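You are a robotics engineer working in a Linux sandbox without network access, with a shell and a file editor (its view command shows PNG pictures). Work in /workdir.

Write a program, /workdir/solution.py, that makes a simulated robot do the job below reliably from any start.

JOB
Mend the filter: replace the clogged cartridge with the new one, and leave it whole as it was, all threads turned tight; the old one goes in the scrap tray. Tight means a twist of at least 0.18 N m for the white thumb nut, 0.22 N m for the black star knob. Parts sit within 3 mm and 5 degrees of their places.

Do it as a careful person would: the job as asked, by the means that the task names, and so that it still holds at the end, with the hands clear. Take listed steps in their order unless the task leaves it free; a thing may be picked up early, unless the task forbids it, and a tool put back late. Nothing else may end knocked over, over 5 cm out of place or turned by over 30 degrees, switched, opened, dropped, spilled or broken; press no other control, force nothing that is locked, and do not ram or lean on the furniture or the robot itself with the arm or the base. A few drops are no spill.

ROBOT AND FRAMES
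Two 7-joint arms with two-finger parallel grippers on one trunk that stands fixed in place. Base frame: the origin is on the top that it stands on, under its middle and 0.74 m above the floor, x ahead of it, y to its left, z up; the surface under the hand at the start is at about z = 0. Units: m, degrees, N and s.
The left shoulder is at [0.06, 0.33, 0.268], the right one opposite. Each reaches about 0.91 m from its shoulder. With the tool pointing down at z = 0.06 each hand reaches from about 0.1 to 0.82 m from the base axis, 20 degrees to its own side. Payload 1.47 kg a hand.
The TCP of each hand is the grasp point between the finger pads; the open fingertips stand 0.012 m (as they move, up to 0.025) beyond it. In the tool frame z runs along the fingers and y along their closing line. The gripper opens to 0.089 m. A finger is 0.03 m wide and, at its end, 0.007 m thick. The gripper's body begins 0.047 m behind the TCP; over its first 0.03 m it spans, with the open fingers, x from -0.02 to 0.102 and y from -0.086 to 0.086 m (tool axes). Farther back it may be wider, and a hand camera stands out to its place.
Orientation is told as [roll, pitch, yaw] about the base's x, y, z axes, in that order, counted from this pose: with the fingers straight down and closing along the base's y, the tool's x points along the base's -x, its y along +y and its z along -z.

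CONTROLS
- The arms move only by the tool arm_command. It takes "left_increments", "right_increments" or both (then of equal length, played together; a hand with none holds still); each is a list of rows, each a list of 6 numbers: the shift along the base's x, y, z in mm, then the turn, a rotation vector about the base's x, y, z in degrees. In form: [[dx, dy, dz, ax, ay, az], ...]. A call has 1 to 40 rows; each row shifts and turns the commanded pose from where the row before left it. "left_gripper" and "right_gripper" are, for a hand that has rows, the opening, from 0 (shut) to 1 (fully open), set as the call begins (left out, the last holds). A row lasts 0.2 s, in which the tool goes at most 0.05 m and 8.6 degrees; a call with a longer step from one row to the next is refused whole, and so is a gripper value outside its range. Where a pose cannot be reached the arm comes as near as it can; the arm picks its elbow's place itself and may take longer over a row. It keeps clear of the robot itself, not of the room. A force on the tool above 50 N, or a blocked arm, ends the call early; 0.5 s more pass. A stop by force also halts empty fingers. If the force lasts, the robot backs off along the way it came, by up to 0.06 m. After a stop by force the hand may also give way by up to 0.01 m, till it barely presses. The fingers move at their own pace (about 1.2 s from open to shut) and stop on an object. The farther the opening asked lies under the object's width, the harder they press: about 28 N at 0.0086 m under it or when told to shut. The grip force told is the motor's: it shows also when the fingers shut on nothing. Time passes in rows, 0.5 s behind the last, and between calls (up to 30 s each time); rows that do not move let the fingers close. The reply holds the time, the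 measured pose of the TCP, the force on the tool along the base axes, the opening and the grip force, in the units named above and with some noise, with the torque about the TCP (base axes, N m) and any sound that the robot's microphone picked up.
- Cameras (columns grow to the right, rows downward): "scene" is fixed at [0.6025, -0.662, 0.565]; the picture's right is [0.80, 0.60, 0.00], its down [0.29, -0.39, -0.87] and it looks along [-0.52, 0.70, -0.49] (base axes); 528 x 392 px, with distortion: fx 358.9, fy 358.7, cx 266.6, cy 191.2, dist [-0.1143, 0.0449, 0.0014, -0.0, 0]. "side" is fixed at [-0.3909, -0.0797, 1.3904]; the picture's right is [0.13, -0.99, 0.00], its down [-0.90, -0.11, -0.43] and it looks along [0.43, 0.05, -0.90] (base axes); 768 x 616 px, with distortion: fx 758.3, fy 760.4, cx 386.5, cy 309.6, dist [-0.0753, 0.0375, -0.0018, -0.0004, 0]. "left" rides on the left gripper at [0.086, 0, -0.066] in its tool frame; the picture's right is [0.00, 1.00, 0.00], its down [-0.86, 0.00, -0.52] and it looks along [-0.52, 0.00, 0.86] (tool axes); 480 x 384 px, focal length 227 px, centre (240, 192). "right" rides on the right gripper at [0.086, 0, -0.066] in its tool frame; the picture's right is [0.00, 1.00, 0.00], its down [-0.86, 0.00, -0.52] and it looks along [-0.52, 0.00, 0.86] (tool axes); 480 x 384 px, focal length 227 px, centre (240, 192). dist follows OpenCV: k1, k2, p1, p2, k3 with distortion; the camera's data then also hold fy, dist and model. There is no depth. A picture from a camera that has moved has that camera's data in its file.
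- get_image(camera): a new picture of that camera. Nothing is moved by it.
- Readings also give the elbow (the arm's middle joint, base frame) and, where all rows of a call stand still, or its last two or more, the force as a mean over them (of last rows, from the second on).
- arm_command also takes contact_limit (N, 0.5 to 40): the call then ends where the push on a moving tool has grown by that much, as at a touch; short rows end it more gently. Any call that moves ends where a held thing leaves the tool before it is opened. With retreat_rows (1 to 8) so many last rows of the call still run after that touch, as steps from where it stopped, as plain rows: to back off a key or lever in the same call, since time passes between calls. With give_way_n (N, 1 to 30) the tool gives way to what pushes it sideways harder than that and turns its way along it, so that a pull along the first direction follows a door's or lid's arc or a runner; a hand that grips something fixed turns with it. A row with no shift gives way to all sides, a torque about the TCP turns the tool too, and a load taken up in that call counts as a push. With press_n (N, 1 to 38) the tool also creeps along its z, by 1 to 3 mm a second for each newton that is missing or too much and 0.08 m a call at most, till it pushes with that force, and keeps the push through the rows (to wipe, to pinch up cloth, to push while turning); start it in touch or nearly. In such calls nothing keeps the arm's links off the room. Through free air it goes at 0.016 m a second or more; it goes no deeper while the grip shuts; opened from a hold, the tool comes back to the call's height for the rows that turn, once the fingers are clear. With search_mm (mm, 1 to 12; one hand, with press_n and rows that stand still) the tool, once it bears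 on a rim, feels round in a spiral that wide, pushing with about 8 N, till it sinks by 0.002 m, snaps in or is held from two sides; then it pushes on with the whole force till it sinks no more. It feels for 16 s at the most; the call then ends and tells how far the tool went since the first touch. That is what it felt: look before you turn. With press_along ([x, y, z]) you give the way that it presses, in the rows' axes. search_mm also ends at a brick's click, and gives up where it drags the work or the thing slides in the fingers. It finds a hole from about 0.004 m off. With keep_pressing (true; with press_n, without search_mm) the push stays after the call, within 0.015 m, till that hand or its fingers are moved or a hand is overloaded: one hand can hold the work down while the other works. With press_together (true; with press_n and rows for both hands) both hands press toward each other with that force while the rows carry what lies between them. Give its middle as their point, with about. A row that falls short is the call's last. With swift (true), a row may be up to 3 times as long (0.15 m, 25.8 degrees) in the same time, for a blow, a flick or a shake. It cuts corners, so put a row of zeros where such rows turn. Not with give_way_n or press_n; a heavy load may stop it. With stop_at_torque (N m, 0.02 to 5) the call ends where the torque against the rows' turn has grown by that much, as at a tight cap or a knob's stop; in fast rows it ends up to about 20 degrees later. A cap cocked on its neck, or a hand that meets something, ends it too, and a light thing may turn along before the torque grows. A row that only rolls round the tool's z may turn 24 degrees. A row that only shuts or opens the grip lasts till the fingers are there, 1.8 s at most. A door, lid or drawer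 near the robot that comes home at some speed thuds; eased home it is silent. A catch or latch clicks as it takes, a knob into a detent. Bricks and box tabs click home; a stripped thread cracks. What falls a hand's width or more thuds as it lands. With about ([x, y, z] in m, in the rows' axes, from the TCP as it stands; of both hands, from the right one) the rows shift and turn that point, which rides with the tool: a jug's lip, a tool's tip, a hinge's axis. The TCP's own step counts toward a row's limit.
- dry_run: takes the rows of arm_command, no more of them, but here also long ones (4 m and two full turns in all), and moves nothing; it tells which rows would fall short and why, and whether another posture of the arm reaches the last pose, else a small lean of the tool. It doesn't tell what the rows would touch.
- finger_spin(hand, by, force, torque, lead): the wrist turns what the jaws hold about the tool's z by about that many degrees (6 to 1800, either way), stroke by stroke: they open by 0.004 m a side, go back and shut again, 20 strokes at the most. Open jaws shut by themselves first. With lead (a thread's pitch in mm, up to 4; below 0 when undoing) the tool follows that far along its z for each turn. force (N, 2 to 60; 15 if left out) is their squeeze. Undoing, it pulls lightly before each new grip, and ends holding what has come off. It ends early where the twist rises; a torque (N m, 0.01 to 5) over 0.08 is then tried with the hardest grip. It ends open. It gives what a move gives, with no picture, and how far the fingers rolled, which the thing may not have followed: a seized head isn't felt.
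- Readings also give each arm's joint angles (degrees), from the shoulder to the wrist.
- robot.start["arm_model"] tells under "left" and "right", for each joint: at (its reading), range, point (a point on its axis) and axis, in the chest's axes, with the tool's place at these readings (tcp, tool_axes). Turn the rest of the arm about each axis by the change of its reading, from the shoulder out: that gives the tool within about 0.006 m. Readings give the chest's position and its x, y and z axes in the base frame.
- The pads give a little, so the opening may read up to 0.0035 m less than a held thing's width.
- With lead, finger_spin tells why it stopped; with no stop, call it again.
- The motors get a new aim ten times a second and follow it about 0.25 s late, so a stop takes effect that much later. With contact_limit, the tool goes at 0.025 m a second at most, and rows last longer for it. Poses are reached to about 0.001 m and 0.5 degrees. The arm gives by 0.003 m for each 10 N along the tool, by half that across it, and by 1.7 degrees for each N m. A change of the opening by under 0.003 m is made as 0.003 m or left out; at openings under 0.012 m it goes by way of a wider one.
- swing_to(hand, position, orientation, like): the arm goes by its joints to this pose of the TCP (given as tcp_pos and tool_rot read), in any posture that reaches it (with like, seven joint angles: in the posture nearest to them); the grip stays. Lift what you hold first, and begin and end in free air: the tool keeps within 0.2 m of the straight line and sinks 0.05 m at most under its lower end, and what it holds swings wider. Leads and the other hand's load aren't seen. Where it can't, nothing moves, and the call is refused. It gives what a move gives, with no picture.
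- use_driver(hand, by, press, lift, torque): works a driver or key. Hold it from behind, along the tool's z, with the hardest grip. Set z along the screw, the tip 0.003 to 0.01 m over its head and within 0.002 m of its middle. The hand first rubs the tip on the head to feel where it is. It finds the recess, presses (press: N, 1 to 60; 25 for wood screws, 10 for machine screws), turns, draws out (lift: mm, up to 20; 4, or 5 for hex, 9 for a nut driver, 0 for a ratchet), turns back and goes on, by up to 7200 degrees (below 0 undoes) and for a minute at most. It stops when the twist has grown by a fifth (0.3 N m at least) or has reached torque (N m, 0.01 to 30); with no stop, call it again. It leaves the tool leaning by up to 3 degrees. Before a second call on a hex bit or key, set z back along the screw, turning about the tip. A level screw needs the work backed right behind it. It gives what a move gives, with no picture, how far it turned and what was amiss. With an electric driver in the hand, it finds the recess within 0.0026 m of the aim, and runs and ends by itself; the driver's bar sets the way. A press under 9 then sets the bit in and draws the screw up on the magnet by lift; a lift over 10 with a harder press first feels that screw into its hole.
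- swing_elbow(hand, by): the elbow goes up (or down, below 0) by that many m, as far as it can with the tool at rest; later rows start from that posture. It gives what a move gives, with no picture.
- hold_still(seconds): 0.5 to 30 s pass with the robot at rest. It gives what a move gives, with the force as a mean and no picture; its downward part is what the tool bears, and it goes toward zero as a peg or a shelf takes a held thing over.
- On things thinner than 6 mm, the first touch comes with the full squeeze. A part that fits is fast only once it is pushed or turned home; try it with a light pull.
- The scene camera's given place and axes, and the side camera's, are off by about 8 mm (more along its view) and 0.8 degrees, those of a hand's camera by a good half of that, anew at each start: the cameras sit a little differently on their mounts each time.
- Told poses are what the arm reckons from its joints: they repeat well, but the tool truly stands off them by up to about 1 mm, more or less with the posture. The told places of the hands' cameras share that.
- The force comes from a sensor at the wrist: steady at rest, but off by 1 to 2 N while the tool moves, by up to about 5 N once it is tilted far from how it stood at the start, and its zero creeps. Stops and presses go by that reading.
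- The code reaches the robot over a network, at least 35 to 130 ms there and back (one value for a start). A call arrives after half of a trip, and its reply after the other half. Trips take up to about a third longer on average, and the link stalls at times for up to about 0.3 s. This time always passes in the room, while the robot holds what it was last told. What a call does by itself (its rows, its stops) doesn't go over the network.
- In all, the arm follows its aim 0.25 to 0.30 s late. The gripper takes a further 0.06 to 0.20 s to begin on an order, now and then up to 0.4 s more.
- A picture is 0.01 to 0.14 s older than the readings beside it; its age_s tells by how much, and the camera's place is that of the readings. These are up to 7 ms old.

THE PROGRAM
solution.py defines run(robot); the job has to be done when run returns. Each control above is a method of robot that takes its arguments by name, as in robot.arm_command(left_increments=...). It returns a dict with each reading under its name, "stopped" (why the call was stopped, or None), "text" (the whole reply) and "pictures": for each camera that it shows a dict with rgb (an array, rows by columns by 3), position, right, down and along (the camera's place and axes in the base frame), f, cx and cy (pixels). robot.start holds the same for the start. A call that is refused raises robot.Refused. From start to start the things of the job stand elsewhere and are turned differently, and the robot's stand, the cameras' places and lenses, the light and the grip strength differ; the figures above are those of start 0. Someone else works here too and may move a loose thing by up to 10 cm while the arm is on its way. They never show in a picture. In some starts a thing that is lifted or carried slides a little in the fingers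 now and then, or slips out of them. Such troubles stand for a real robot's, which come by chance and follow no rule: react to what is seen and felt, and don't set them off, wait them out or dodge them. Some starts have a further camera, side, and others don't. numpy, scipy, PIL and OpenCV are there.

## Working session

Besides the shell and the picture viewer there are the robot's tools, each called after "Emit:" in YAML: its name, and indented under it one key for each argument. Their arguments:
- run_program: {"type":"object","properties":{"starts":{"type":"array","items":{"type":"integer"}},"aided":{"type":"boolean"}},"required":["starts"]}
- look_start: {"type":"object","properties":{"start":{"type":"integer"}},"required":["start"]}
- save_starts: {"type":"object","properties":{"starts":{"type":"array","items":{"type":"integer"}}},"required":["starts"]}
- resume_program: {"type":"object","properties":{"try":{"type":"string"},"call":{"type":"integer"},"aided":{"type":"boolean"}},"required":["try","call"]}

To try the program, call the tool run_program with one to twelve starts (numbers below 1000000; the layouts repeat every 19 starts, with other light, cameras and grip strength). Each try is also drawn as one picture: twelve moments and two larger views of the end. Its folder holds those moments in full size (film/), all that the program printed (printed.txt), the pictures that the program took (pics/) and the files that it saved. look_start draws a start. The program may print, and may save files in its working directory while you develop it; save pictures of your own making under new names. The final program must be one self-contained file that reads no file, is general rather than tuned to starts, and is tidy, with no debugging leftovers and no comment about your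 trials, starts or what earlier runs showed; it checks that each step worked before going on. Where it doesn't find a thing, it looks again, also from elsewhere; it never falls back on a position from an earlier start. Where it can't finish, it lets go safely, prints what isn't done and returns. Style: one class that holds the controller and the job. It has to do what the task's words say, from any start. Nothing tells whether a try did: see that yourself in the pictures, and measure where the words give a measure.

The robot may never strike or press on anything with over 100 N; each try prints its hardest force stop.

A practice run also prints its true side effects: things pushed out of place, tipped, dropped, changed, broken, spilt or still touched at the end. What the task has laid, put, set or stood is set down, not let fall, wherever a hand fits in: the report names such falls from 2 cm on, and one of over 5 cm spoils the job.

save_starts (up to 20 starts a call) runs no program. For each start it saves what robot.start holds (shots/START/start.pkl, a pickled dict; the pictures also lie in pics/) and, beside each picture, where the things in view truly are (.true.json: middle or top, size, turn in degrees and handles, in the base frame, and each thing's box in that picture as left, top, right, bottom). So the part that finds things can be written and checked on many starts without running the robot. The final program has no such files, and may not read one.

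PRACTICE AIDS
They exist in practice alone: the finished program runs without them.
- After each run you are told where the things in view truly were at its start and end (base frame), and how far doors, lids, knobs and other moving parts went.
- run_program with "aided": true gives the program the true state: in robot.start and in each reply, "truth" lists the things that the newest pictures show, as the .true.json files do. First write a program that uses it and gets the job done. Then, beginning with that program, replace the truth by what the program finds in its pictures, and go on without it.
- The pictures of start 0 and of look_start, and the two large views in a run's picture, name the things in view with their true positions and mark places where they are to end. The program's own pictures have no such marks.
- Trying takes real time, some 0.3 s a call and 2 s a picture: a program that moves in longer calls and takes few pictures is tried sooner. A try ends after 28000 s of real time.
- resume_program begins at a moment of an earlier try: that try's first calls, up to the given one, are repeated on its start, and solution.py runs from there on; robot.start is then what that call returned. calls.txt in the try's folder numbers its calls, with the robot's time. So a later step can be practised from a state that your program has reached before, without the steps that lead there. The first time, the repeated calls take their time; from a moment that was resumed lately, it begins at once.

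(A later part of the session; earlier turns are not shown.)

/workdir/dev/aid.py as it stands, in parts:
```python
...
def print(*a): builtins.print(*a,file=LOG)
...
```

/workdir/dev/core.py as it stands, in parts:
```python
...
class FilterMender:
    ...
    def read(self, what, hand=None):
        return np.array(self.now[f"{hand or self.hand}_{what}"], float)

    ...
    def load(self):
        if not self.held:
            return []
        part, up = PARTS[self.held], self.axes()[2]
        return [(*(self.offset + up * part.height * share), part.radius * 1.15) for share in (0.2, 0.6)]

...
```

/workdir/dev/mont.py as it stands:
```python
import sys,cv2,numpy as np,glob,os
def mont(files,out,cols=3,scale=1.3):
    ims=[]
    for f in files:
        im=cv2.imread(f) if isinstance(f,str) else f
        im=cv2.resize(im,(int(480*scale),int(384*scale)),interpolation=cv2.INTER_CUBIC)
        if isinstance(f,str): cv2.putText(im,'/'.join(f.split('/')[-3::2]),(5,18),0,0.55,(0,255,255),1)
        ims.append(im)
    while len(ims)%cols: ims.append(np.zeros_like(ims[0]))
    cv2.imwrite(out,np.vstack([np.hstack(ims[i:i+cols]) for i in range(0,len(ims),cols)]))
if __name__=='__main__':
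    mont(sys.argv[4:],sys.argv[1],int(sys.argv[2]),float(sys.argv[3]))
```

```bash
cd /workdir && python3 dev/mont.py v/a.png 3 1.3 shots/0/pics/*left.png shots/0/pics/*right.png shots/0/pics/*scene.png shots/4/pics/*left.png shots/4/pics/*right.png shots/4/pics/*scene.png shots/9/pics/*left.png shots/9/pics/*right.png shots/9/pics/*scene.png; ls shots/0/pics runs/024_start1 runs/024_start1/pics | head -150; cat shots/0/pics/*left.true.json | head -100
```

```text
runs/024_start1:
calls.txt
film
film.png
log.jsonl
notes.txt
pics
printed.txt
solution.py

runs/024_start1/pics:
000_left.json
000_left.png
000_right.json
000_right.png
000_scene.json
000_scene.png
000_side.json
000_side.png
001_scene.json
001_scene.png
002_right.json
002_right.png
003_left.json
003_left.png
004_side.json
004_side.png
012_right.json
012_right.png
014_right.json
014_right.png
017_right.json
017_right.png
019_right.json
019_right.png
024_left.json
024_left.png
026_left.json
026_left.png
029_left.json
029_left.png
031_left.json
031_left.png
044_left.json
044_left.png
055_left.json
055_left.png
060_left.json
060_left.png
062_left.json
062_left.png
064_left.json
064_left.png
072_left.json
072_left.png
074_left.json
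074_left.png
082_left.json
082_left.png
085_left.json
085_left.png
087_left.json
087_left.png
091_left.json
091_left.png
095_left.json
095_left.png
097_left.json
097_left.png
098_left.json
098_left.png
100_left.json
100_left.png
104_left.json
104_left.png
107_left.json
107_left.png
109_left.json
109_left.png
112_left.json
112_left.png
118_left.json
118_left.png
120_left.json
120_left.png
128_left.json
128_left.png
130_left.json
130_left.png
137_left.json
137_left.png
141_left.json
141_left.png
143_left.json
143_left.png
148_left.json
148_left.png
151_left.json
151_left.png
153_left.json
153_left.png
154_left.json
154_left.png
156_left.json
156_left.png
157_left.json
157_left.png
158_scene.json
158_scene.png
161_left.json
161_left.png
164_left.json
164_left.png
166_left.json
166_left.png
172_left.json
172_left.png
173_scene.json
173_scene.png
175_left.json
175_left.png
176_scene.json
176_scene.png
179_left.json
179_left.png
181_left.json
181_left.png
183_left.json
183_left.png
187_left.json
187_left.png
191_left.json
191_left.png
195_left.json
195_left.png
197_left.json
197_left.png
199_left.json
199_left.png
204_left.json
204_left.png
205_scene.json
205_scene.png
207_left.json
207_left.png
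208_scene.json
208_scene.png
213_left.json
213_left.png
215_left.json
{"time_s": 0.0, "things": [{"name": "cartridge", "centre": [0.094, -0.097, 0.03], "size": [0.056, 0.056, 0.06], "yaw": -177.0, "tilt": 0, "foot_top_z": [0.0, 0.06]}, {"name": "clear filter bell", "centre": [0.22, -0.03, 0.091], "size": [0.086, 0.086, 0.113], "yaw": -90.0, "tilt": 0, "foot_top_z": [0.034, 0.147], "box": [74, 0, 148, 56]}, {"name": "white thumb nut", "centre": [0.22, -0.03, 0.104], "size": [0.04, 0.04, 0.02], "yaw": -90.0, "tilt": 0, "foot_top_z": [0.094, 0.114], "box": [95, 5, 119, 38]}, {"name": "black star knob", "centre": [0.22, -0.03, 0.161], "size": [0.038, 0.038, 0.028], "yaw": -90.0, "tilt": 0, "foot_top_z": [0.147, 0.175], "box": [56, 0, 94, 33]}, {"name": "clogged cartridge", "centre": [0.22, -0.03, 0.064], "size": [0.056, 0.056, 0.06], "yaw": -90.0, "tilt": 0, "foot_top_z": [0.034, 0.094], "box": [89, 0, 139, 45]}, {"name": "filter scrap", "top": [0.24, 0.305, 0.004], "size": [0.124, 0.124], "yaw": -90.0}, {"name": "leaflet", "centre": [0.468, -0.165, 0.133], "size": [0.42, 0.193, 0.265], "yaw": -90.0, "tilt": 0, "foot_top_z": [0.0, 0.265], "box": [0, 113, 191, 252]}]}
```

View /workdir/v/a.png

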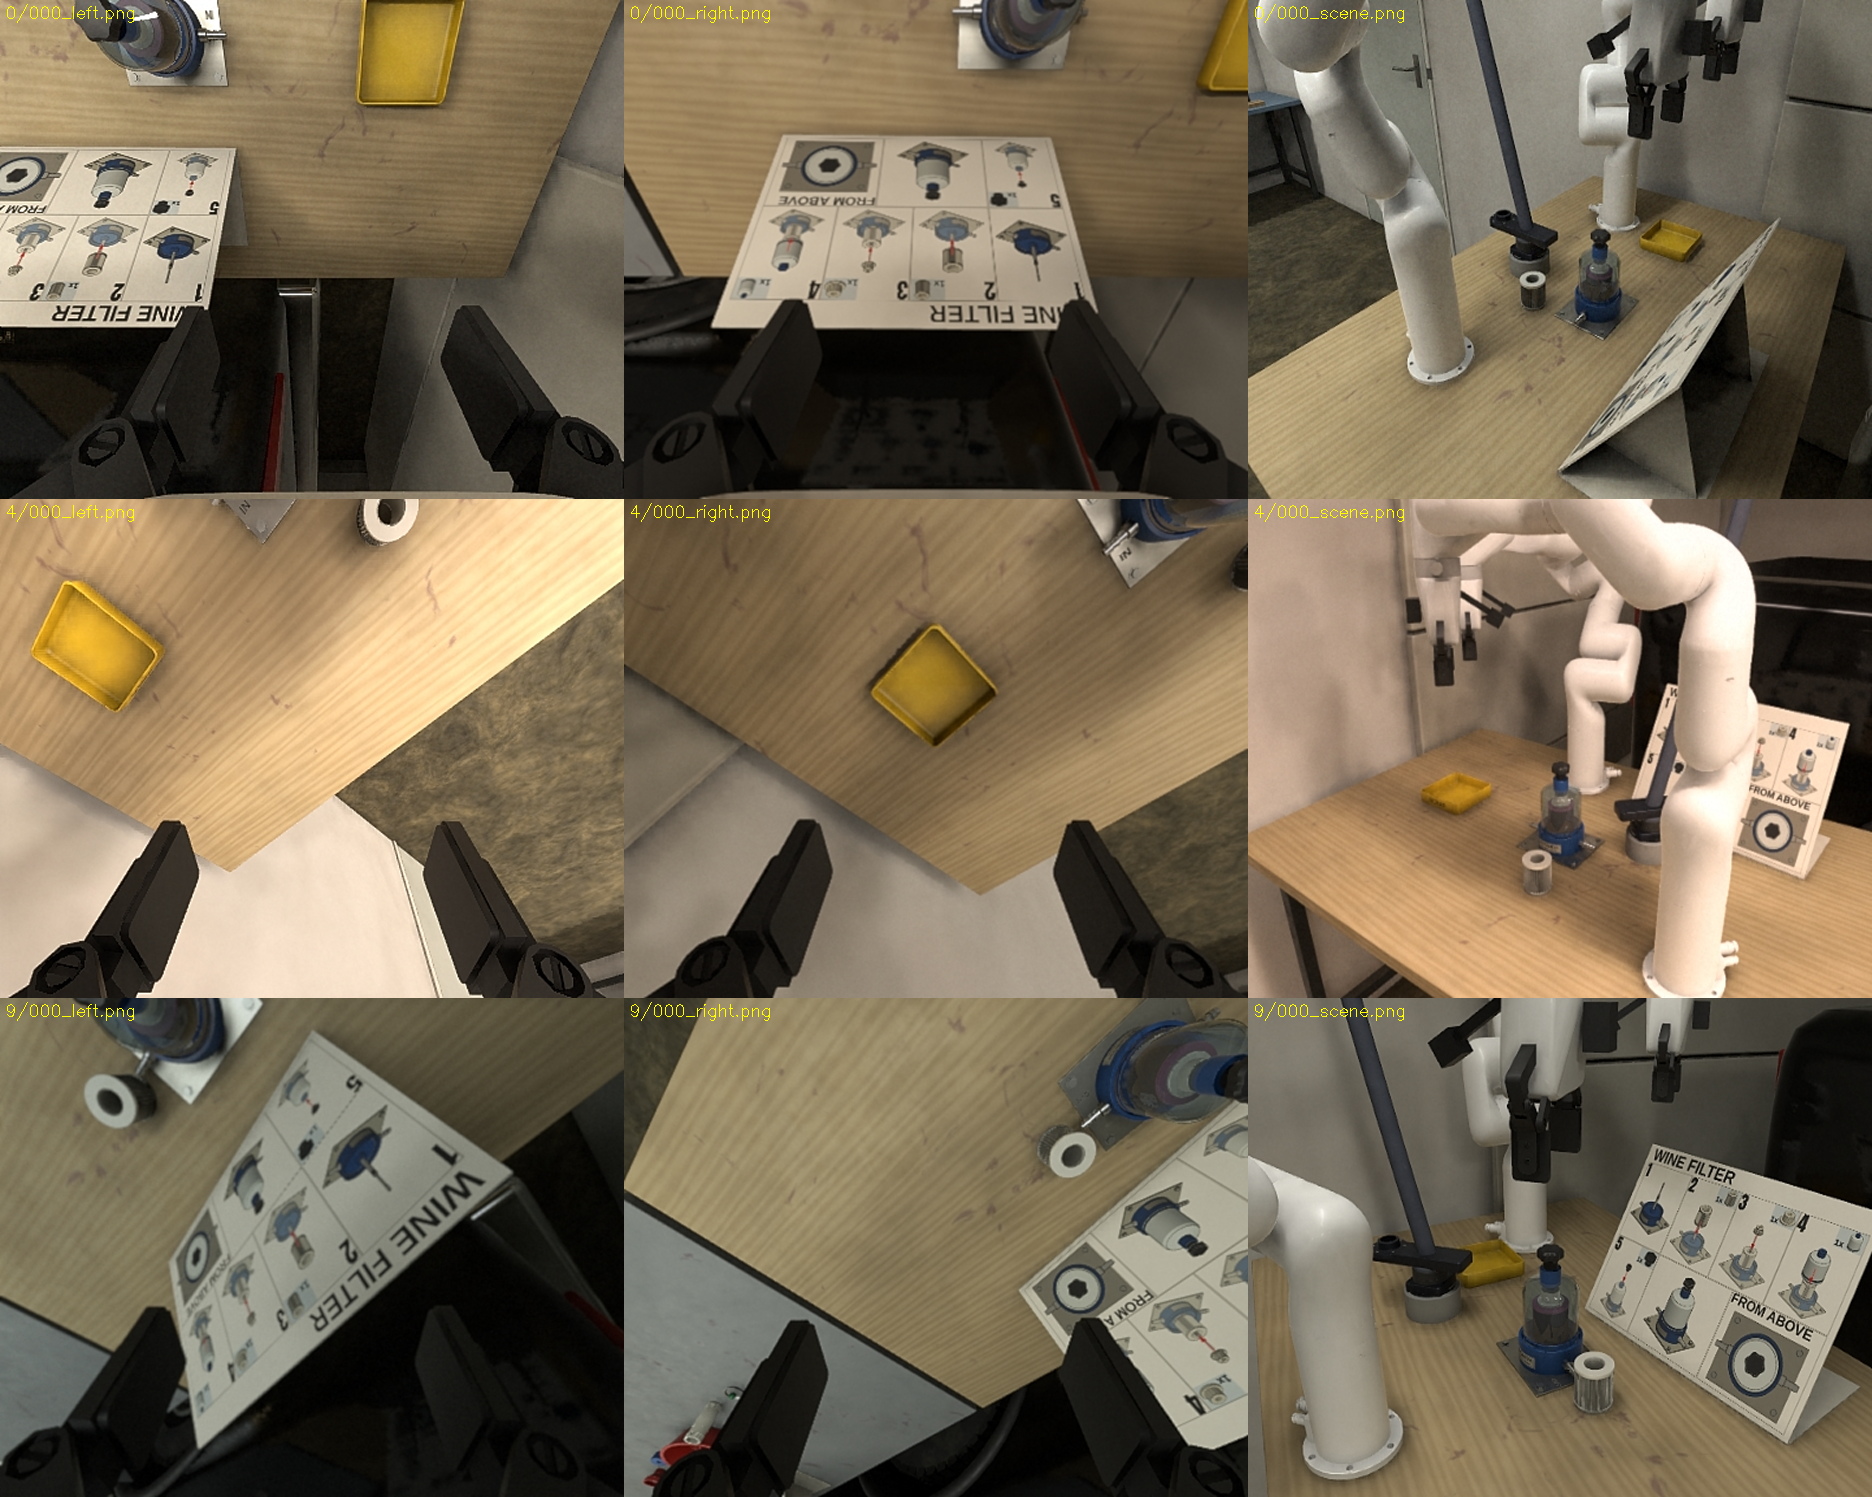

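```bash
cd /workdir && ls runs/024_start1/pics/*_{left,right}.png | sort > /tmp/l.txt; wc -l /tmp/l.txt; python3 dev/mont.py v/a.png 6 0.66 $(sed -n 5,46p /tmp/l.txt); python3 dev/mont.py v/b.png 6 0.66 $(sed -n 47,94p /tmp/l.txt)
```

```text
87 /tmp/l.txt
```

View /workdir/v/a.png

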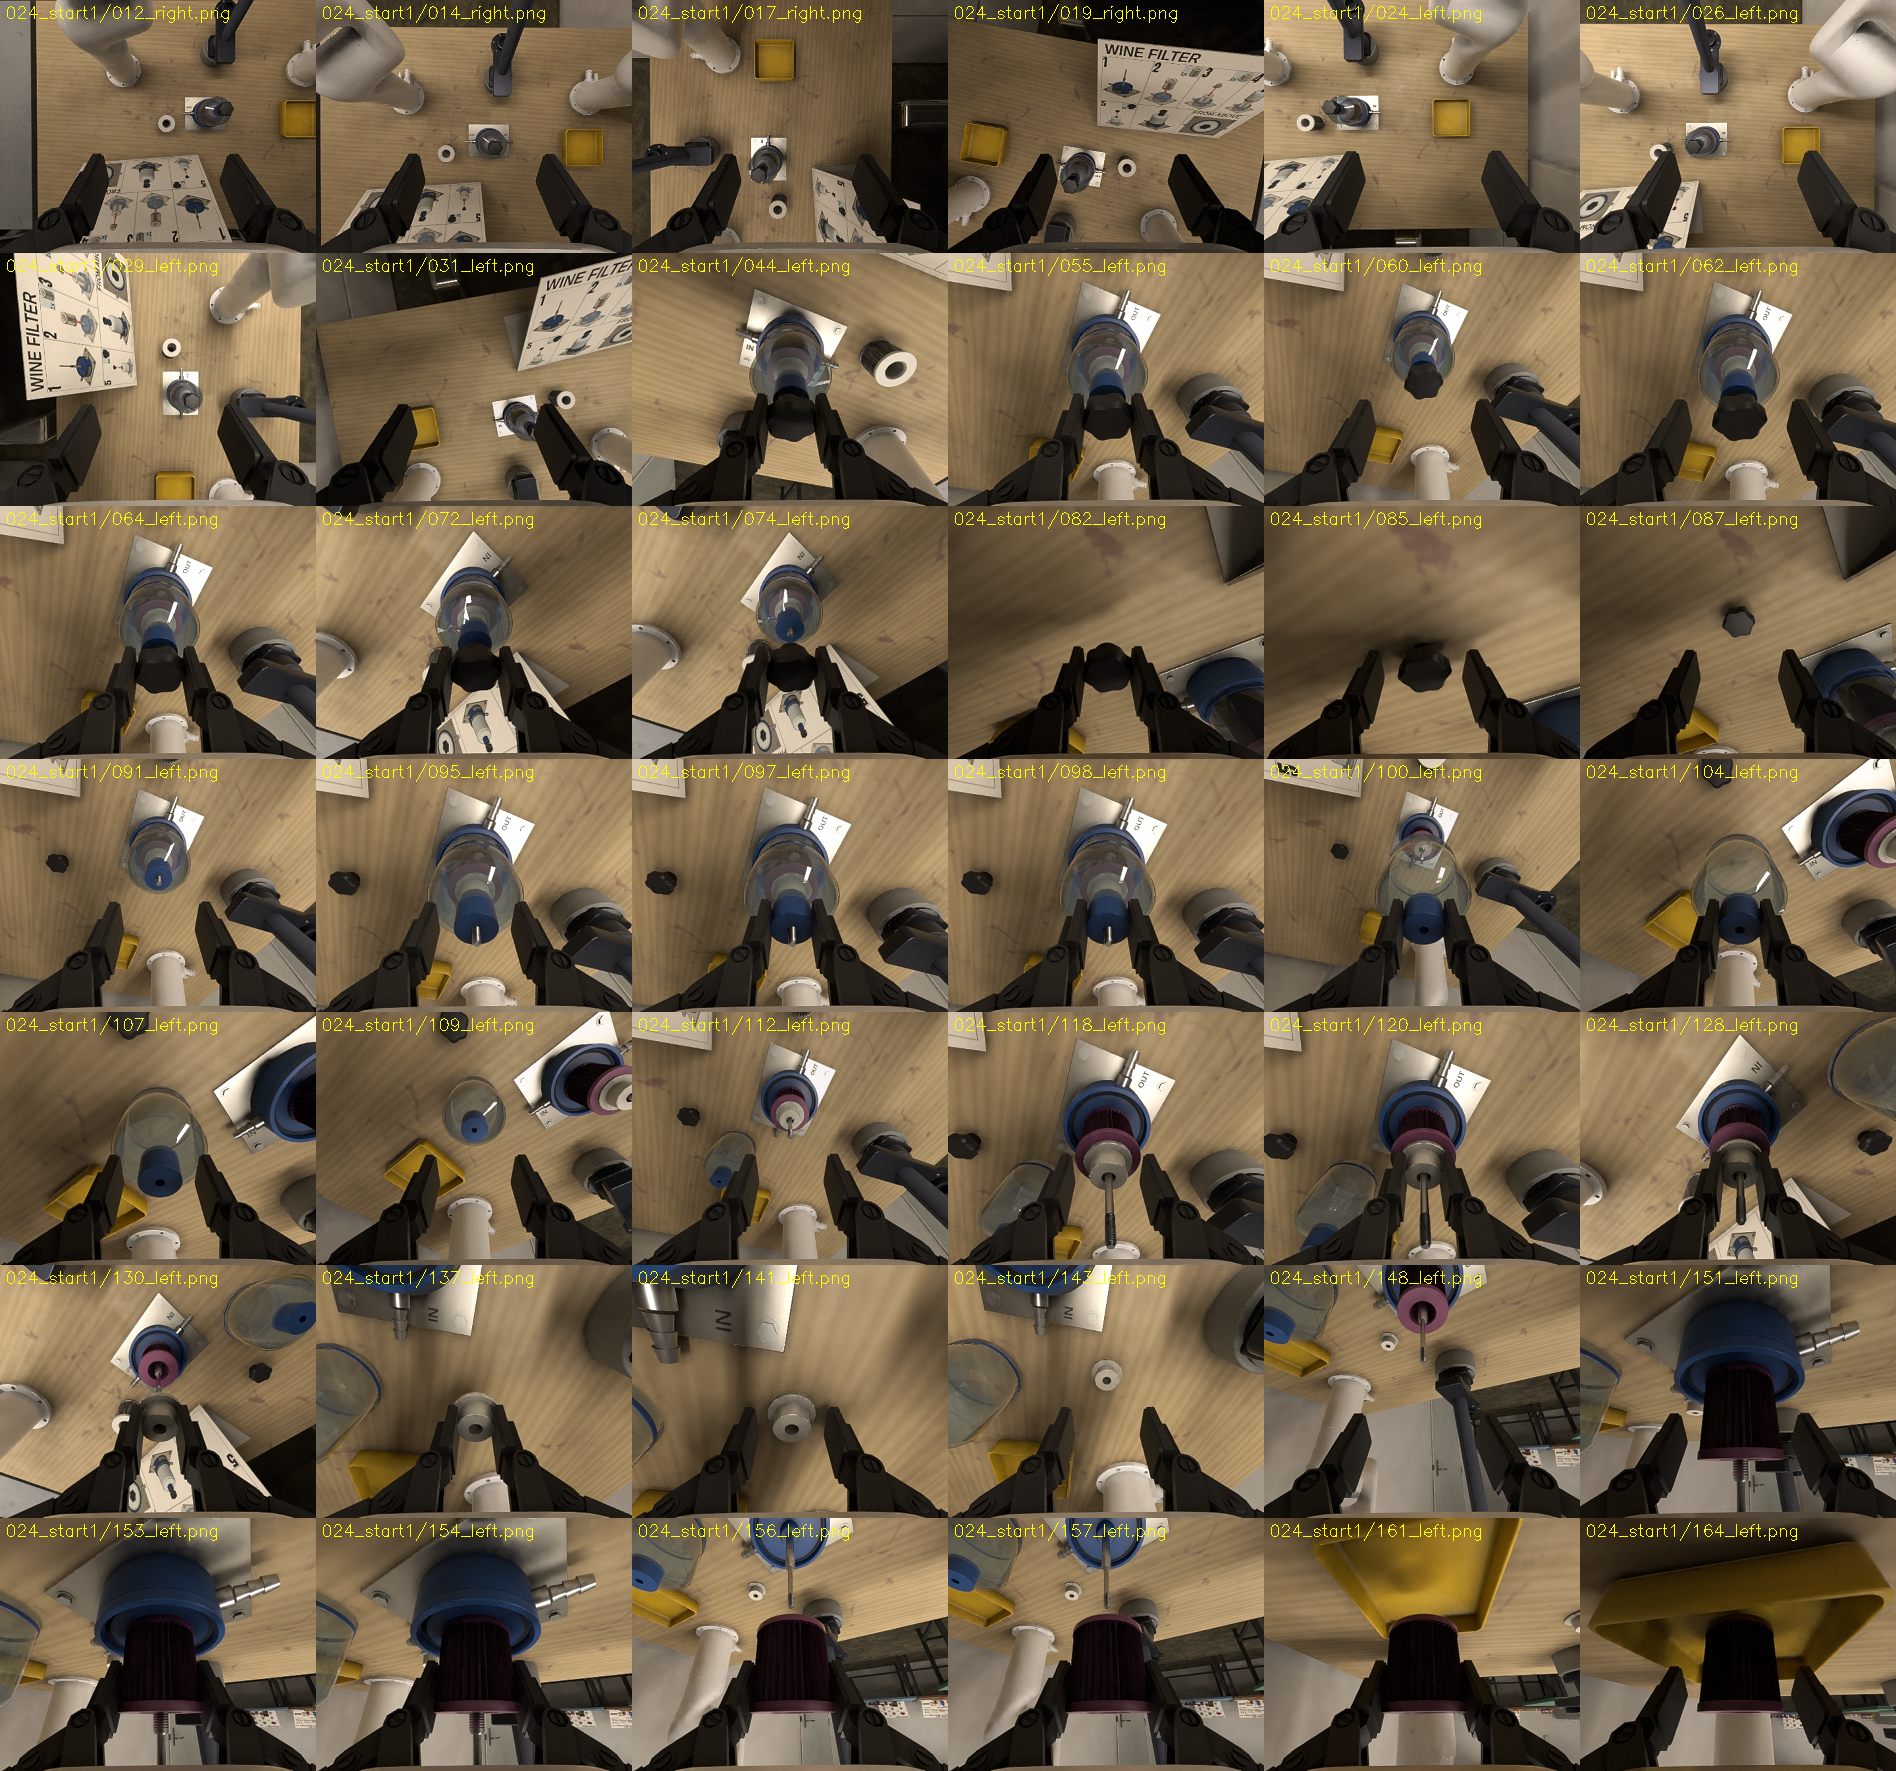

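View /workdir/v/b.png

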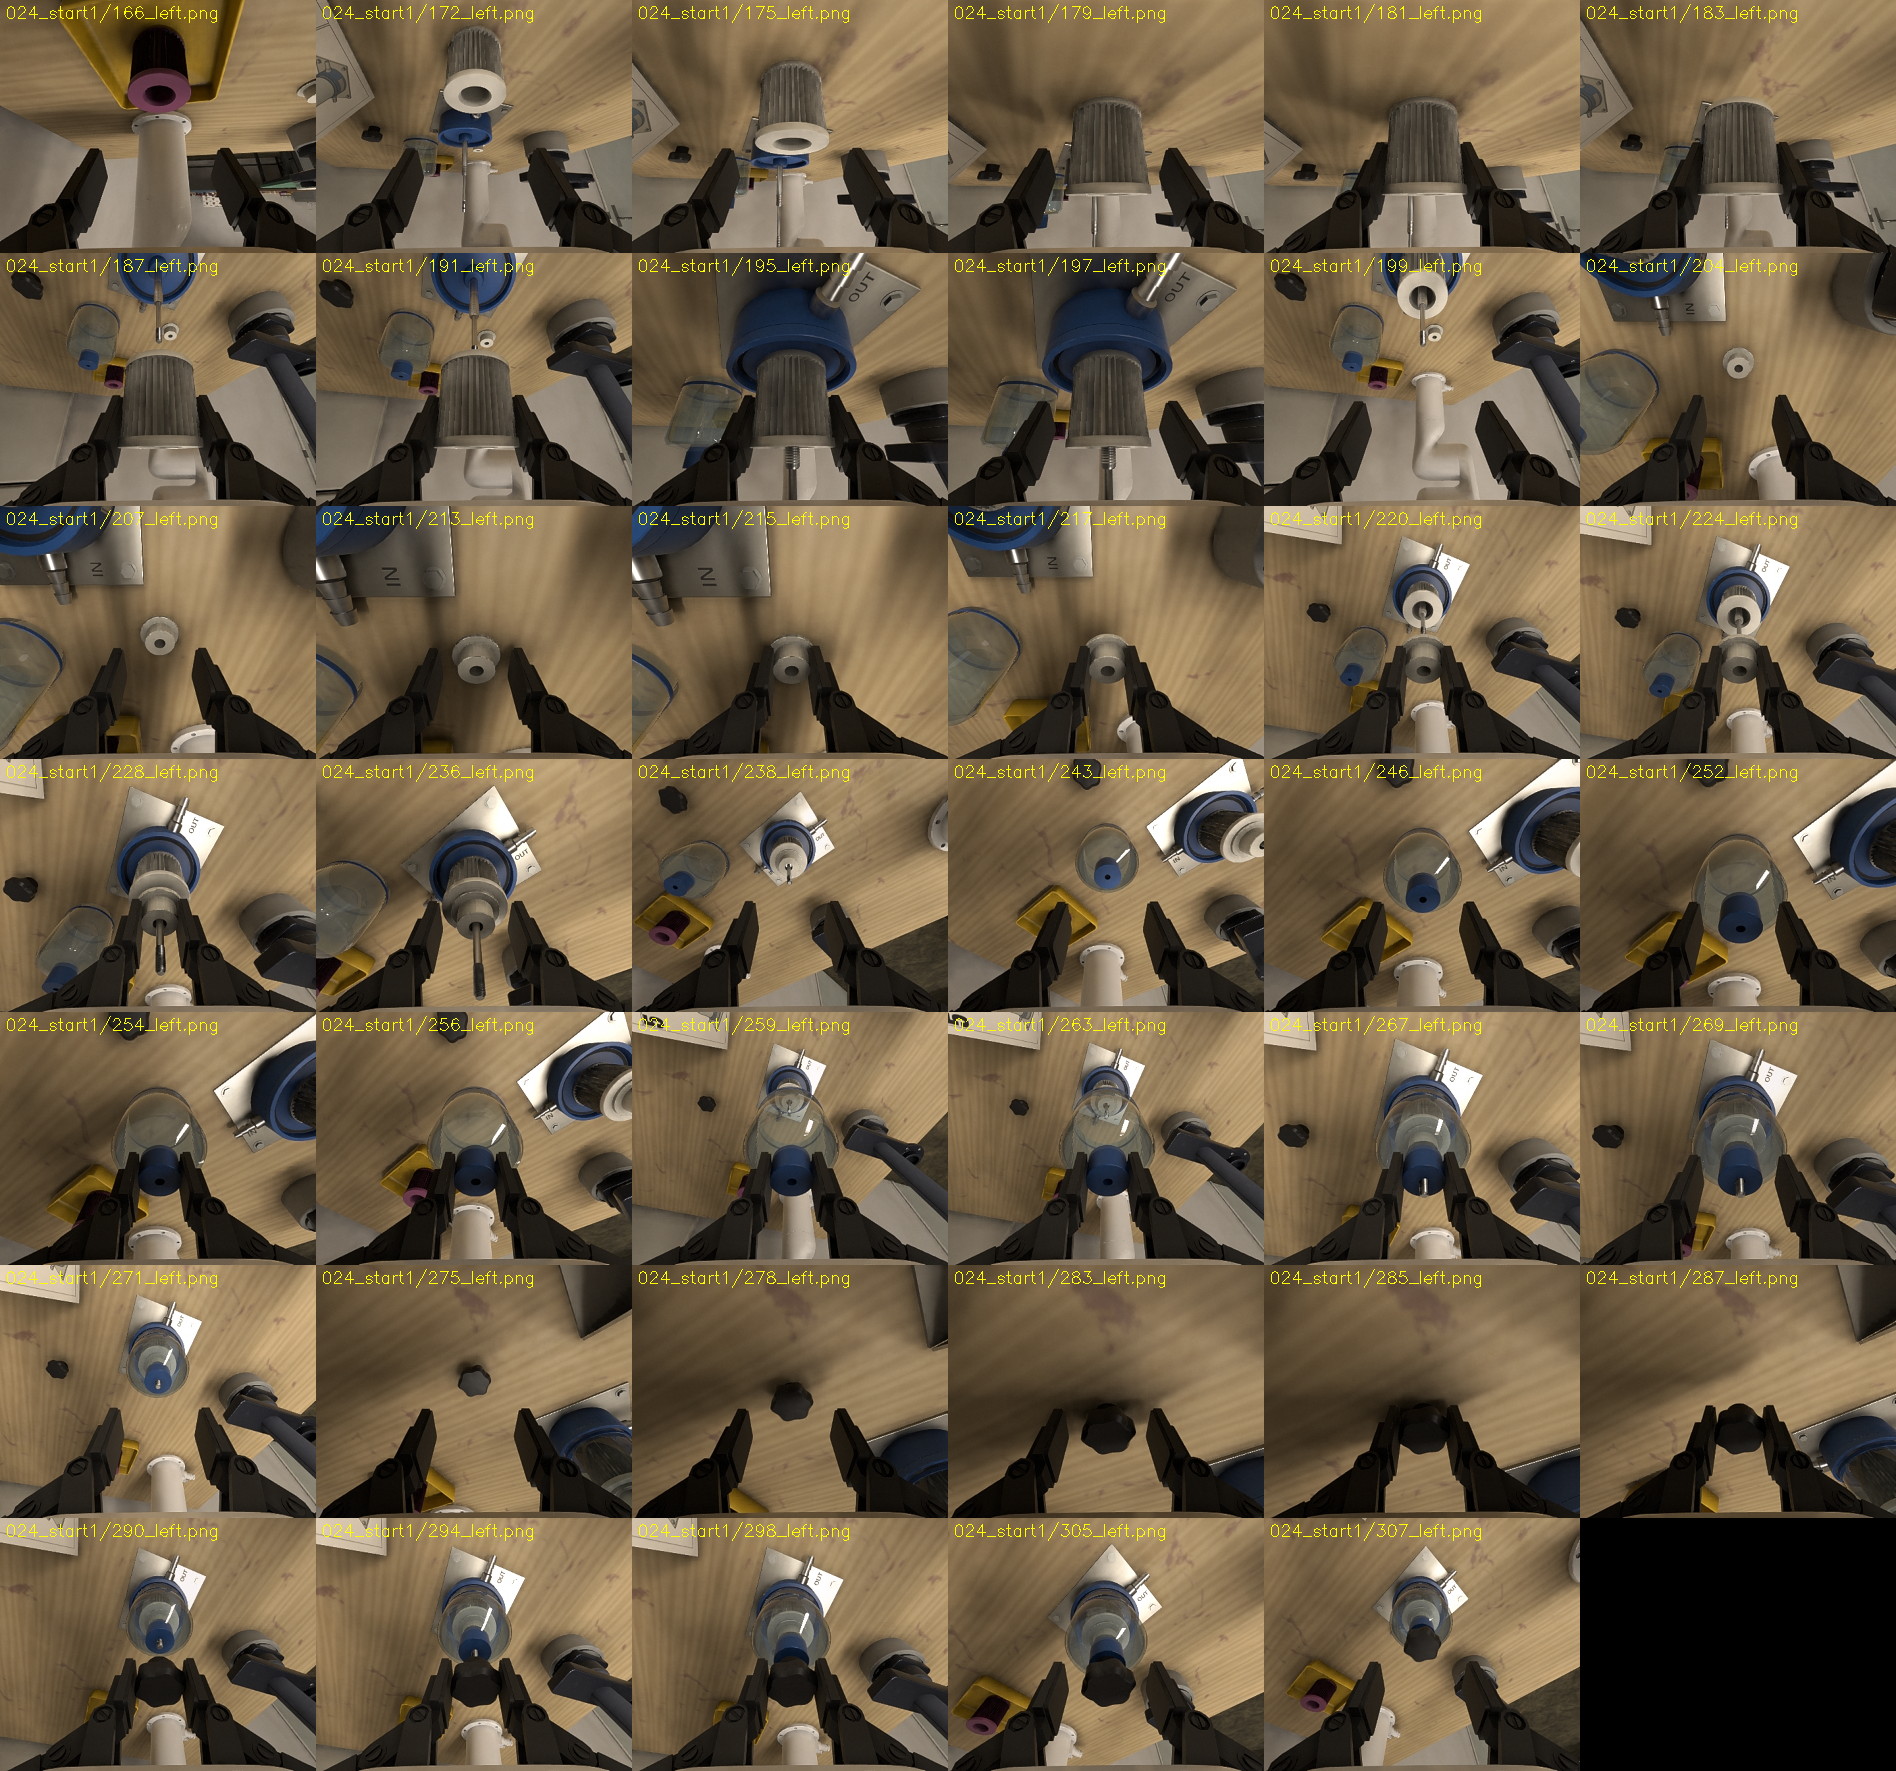

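```bash
cd /workdir && cat > dev/crop.py <<'E'
import cv2,numpy as np,sys
out=[]
for a in sys.argv[2:]:
    f,x,y,s=a.split(':'); x,y,s=int(x),int(y),int(s)
    im=cv2.imread(f); im=cv2.copyMakeBorder(im,200,200,200,200,0)[y-s+200:y+s+200,x-s+200:x+s+200]
    im=(255*(im/255.)**0.65).astype(np.uint8)
    out.append(cv2.resize(im,(470,470),interpolation=cv2.INTER_CUBIC))
while len(out)%4: out.append(out[0]*0)
cv2.imwrite(sys.argv[1],np.vstack([np.hstack(out[i:i+4]) for i in range(0,len(out),4)]))
E
P=runs/024_start1/pics; python3 dev/crop.py v/a.png $P/085_left.png:242:245:60 $P/278_left.png:242:205:50 $P/187_left.png:42:50:35 $P/179_left.png:66:262:30 $P/141_left.png:242:240:55 $P/207_left.png:242:195:45 $P/156_left.png:190:110:25 $P/118_left.png:242:230:130 $P/107_left.png:242:200:100 $P/207_left.png:30:260:100 $P/187_left.png:145:125:60 $P/172_left.png:242:110:80 $P/151_left.png:242:190:190 $P/175_left.png:230:200:130 $P/187_left.png:242:90:90 $P/044_left.png:242:160:130
```

```text
(no output)
```

View /workdir/v/a.png

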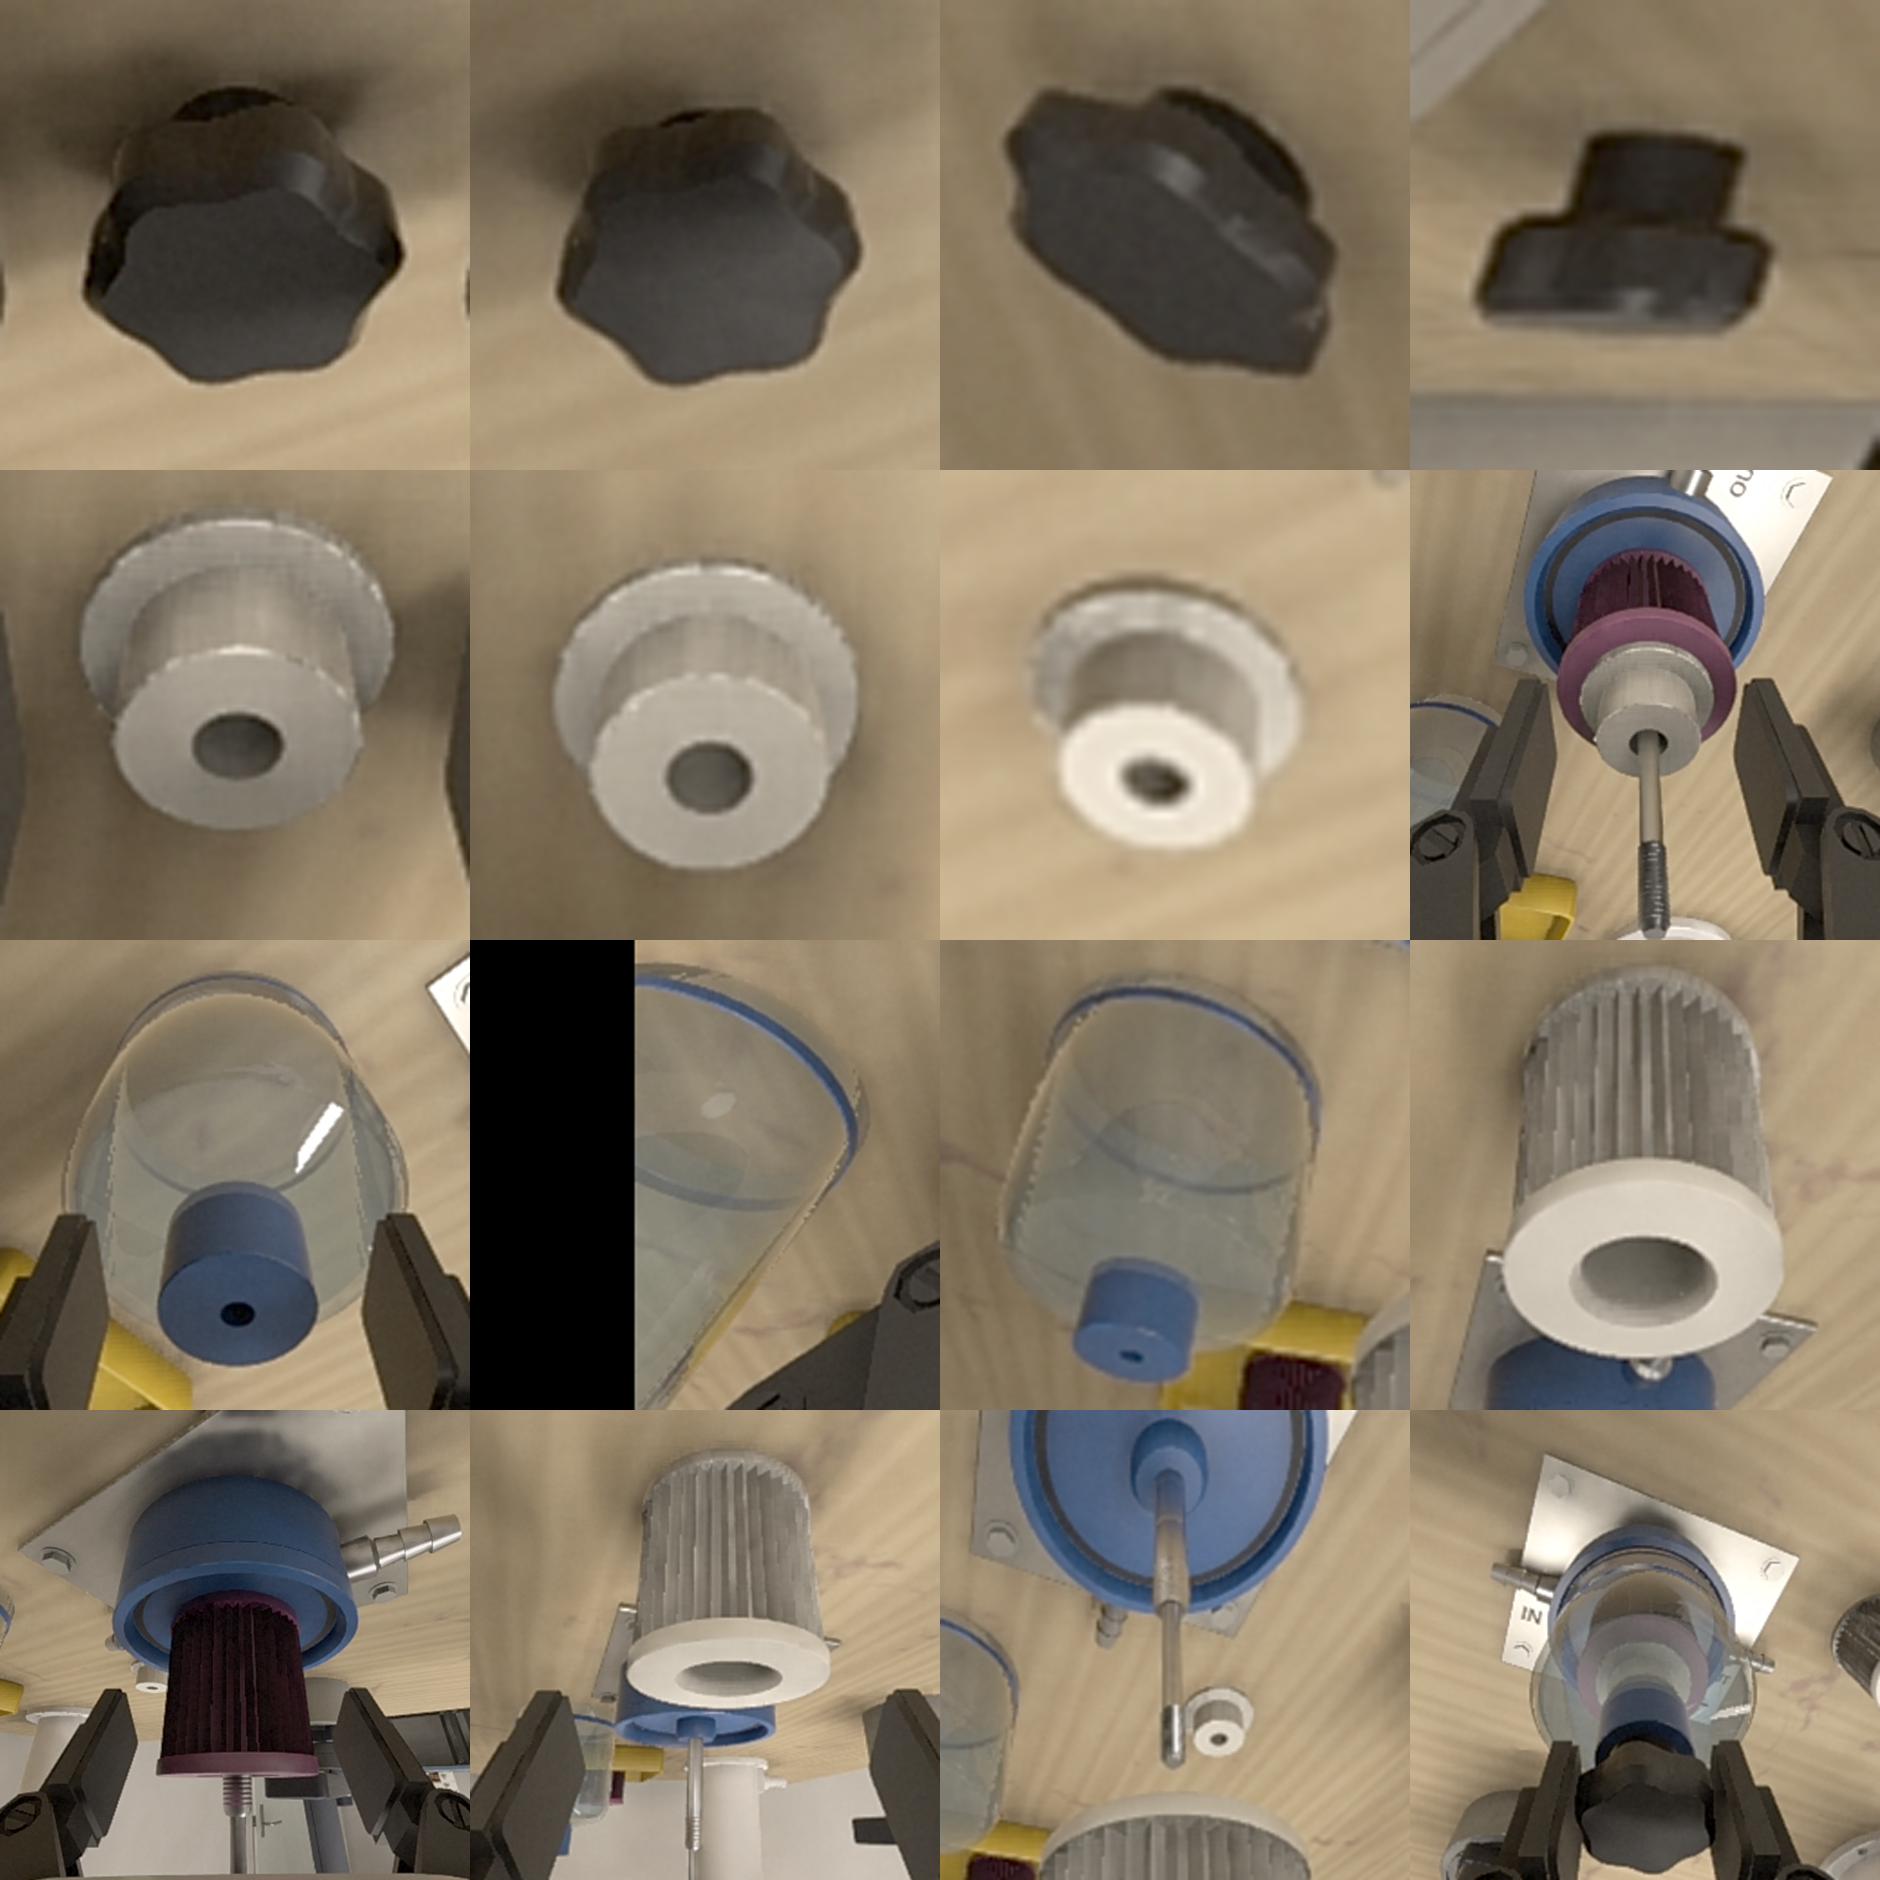

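```bash
cd /workdir && cat runs/024_start1/pics/012_right.json; echo; cat runs/024_start1/pics/001_scene.json; echo; head -c 1500 runs/024_start1/log.jsonl; echo; python3 -c "
import pickle
s=pickle.load(open('shots/0/start.pkl','rb'))
for c,p in s['pictures'].items(): print(c,{k:(type(v).__name__,getattr(v,'shape',v)) for k,v in p.items()})
"
cat > dev/data.py <<'E'
import json,glob,os,cv2,numpy as np
np.set_printoptions(precision=4,suppress=True,linewidth=200)
NAMES={'knob':'black star knob','bell':'clear filter bell','nut':'white thumb nut','old cartridge':'clogged cartridge','new cartridge':'cartridge','tray':'scrap tray','leaflet':'leaflet'}
def load_pic(f):
    j=json.load(open(f[:-4]+'.json')); j['rgb']=cv2.imread(f)[...,::-1].copy(); j['file']=f
    return j
def load_run(d):
    L=[json.loads(l) for l in open(d+'/log.jsonl')]
    files=sorted(f for f in glob.glob(d+'/pics/*.png') if not os.path.basename(f).startswith('000'))
    out=[];i=0
    for e in L:
        while not files[i].endswith('_%s.png'%e['cam']): i+=1
        e['file']=files[i]; i+=1
        e['T']={t['name']:t for t in e['truth'] or []}
        out.append(e)
    return out
E
python3 -c "
exec(open('dev/data.py').read())
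for d in sorted(glob.glob('runs/02[34]*')):
    R=load_run(d); print(d,len(R),max(np.abs(np.subtract(json.load(open(e['file'][:-4]+'.json'))['position'],e['position'])).max() for e in R))
"
```

```text
{"position": [0.2587, -0.1988, 0.5509], "right": [0.0051, 1.0, 0.0001], "down": [0.9998, -0.0051, 0.0201], "along": [0.0201, -0.0, -0.9998], "f": 227.2, "cx": 240.0, "cy": 192.0, "age_s": 0.023}
{"position": [0.9325, -0.9313, 0.7305], "right": [0.7913, 0.6115, 0.0], "down": [0.2899, -0.3751, -0.8805], "along": [-0.5384, 0.6967, -0.4741], "f": 479.7, "cx": 266.6, "cy": 191.2, "fy": 479.4, "dist": [-0.1143, 0.0449, 0.0014, -0.0, 0], "model": "radial", "age_s": 0.02}
{"cam": "scene", "position": [0.9325, -0.9313, 0.7305], "held": null, "truth": [{"name": "cartridge", "centre": [0.256, -0.177, 0.03], "size": [0.056, 0.056, 0.06], "yaw": 70.0, "tilt": 0, "foot_top_z": [0.0, 0.06]}, {"name": "clear filter bell", "centre": [0.22, -0.03, 0.091], "size": [0.086, 0.086, 0.113], "yaw": -90.0, "tilt": 0, "foot_top_z": [0.034, 0.147]}, {"name": "white thumb nut", "centre": [0.22, -0.03, 0.104], "size": [0.04, 0.04, 0.02], "yaw": -90.0, "tilt": 0, "foot_top_z": [0.094, 0.114]}, {"name": "black star knob", "centre": [0.22, -0.03, 0.161], "size": [0.038, 0.038, 0.028], "yaw": -90.0, "tilt": 0, "foot_top_z": [0.147, 0.175]}, {"name": "clogged cartridge", "centre": [0.22, -0.03, 0.064], "size": [0.056, 0.056, 0.06], "yaw": -90.0, "tilt": 0, "foot_top_z": [0.034, 0.094]}, {"name": "filter scrap", "top": [0.24, 0.305, 0.004], "size": [0.124, 0.124], "yaw": -90.0}, {"name": "leaflet", "centre": [0.481, -0.262, 0.133], "size": [0.42, 0.193, 0.265], "yaw": -86.0, "tilt": 0, "foot_top_z": [0.0, 0.265]}, {"name": "scrap tray", "centre": [0.24, 0.305, 0.015], "size": [0.13, 0.13, 0.03], "yaw": -90.0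, "tilt": 0, "foot_top_z": [0.0, 0.03]}], "now": {"time": 0.0, "left_tcp_pos": [0.4049, 0.2241, 0.3576], "left_tool_rot": [0.0, 0.1, 0.0], "left_contact_force": [0.0, 0.0, 0.0], "left_moment": [0.0, 0.0, 0.0], "left_opening": 0.0887, "left_grasp_force": 0.0, "left_joint angles": [85.7, -39.5, -46.6, 116.0, -27.5, 93.2, -135.2], "left_elbow": [0.086, 0.4908, 0.5169], 
scene {'position': ('ndarray', (3,)), 'right': ('ndarray', (3,)), 'down': ('ndarray', (3,)), 'along': ('ndarray', (3,)), 'f': ('float', 358.9), 'cx': ('float', 266.6), 'cy': ('float', 191.2), 'fy': ('float', 358.7), 'dist': ('ndarray', (5,)), 'model': ('str', 'radial'), 'age_s': ('float', 0.065), 'rgb': ('ndarray', (392, 528, 3))}
right {'position': ('ndarray', (3,)), 'right': ('ndarray', (3,)), 'down': ('ndarray', (3,)), 'along': ('ndarray', (3,)), 'f': ('float', 227.2), 'cx': ('float', 240.0), 'cy': ('float', 192.0), 'age_s': ('float', 0.018), 'rgb': ('ndarray', (384, 480, 3))}
left {'position': ('ndarray', (3,)), 'right': ('ndarray', (3,)), 'down': ('ndarray', (3,)), 'along': ('ndarray', (3,)), 'f': ('float', 227.2), 'cx': ('float', 240.0), 'cy': ('float', 192.0), 'age_s': ('float', 0.024), 'rgb': ('ndarray', (384, 480, 3))}
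side {'position': ('ndarray', (3,)), 'right': ('ndarray', (3,)), 'down': ('ndarray', (3,)), 'along': ('ndarray', (3,)), 'f': ('float', 758.3), 'cx': ('float', 386.5), 'cy': ('float', 309.6), 'fy': ('float', 760.4), 'dist': ('ndarray', (5,)), 'model': ('str', 'radial'), 'age_s': ('float', 0.114), 'rgb': ('ndarray', (616, 768, 3))}
runs/023_start0 16 0.0
runs/023_start1 37 0.0
runs/023_start4 98 0.0
runs/023_start9 16 0.0
runs/024_start0 31 0.0
runs/024_start1 96 0.0
runs/024_start10 8 0.0
runs/024_start11 96 0.0
runs/024_start12 68 0.0
runs/024_start13 8 0.0
runs/024_start3 31 0.0
runs/024_start5 31 0.0
runs/024_start6 96 0.0
runs/024_start7 96 0.0
runs/024_start8 96 0.0
runs/024_start9 8 0.0
```

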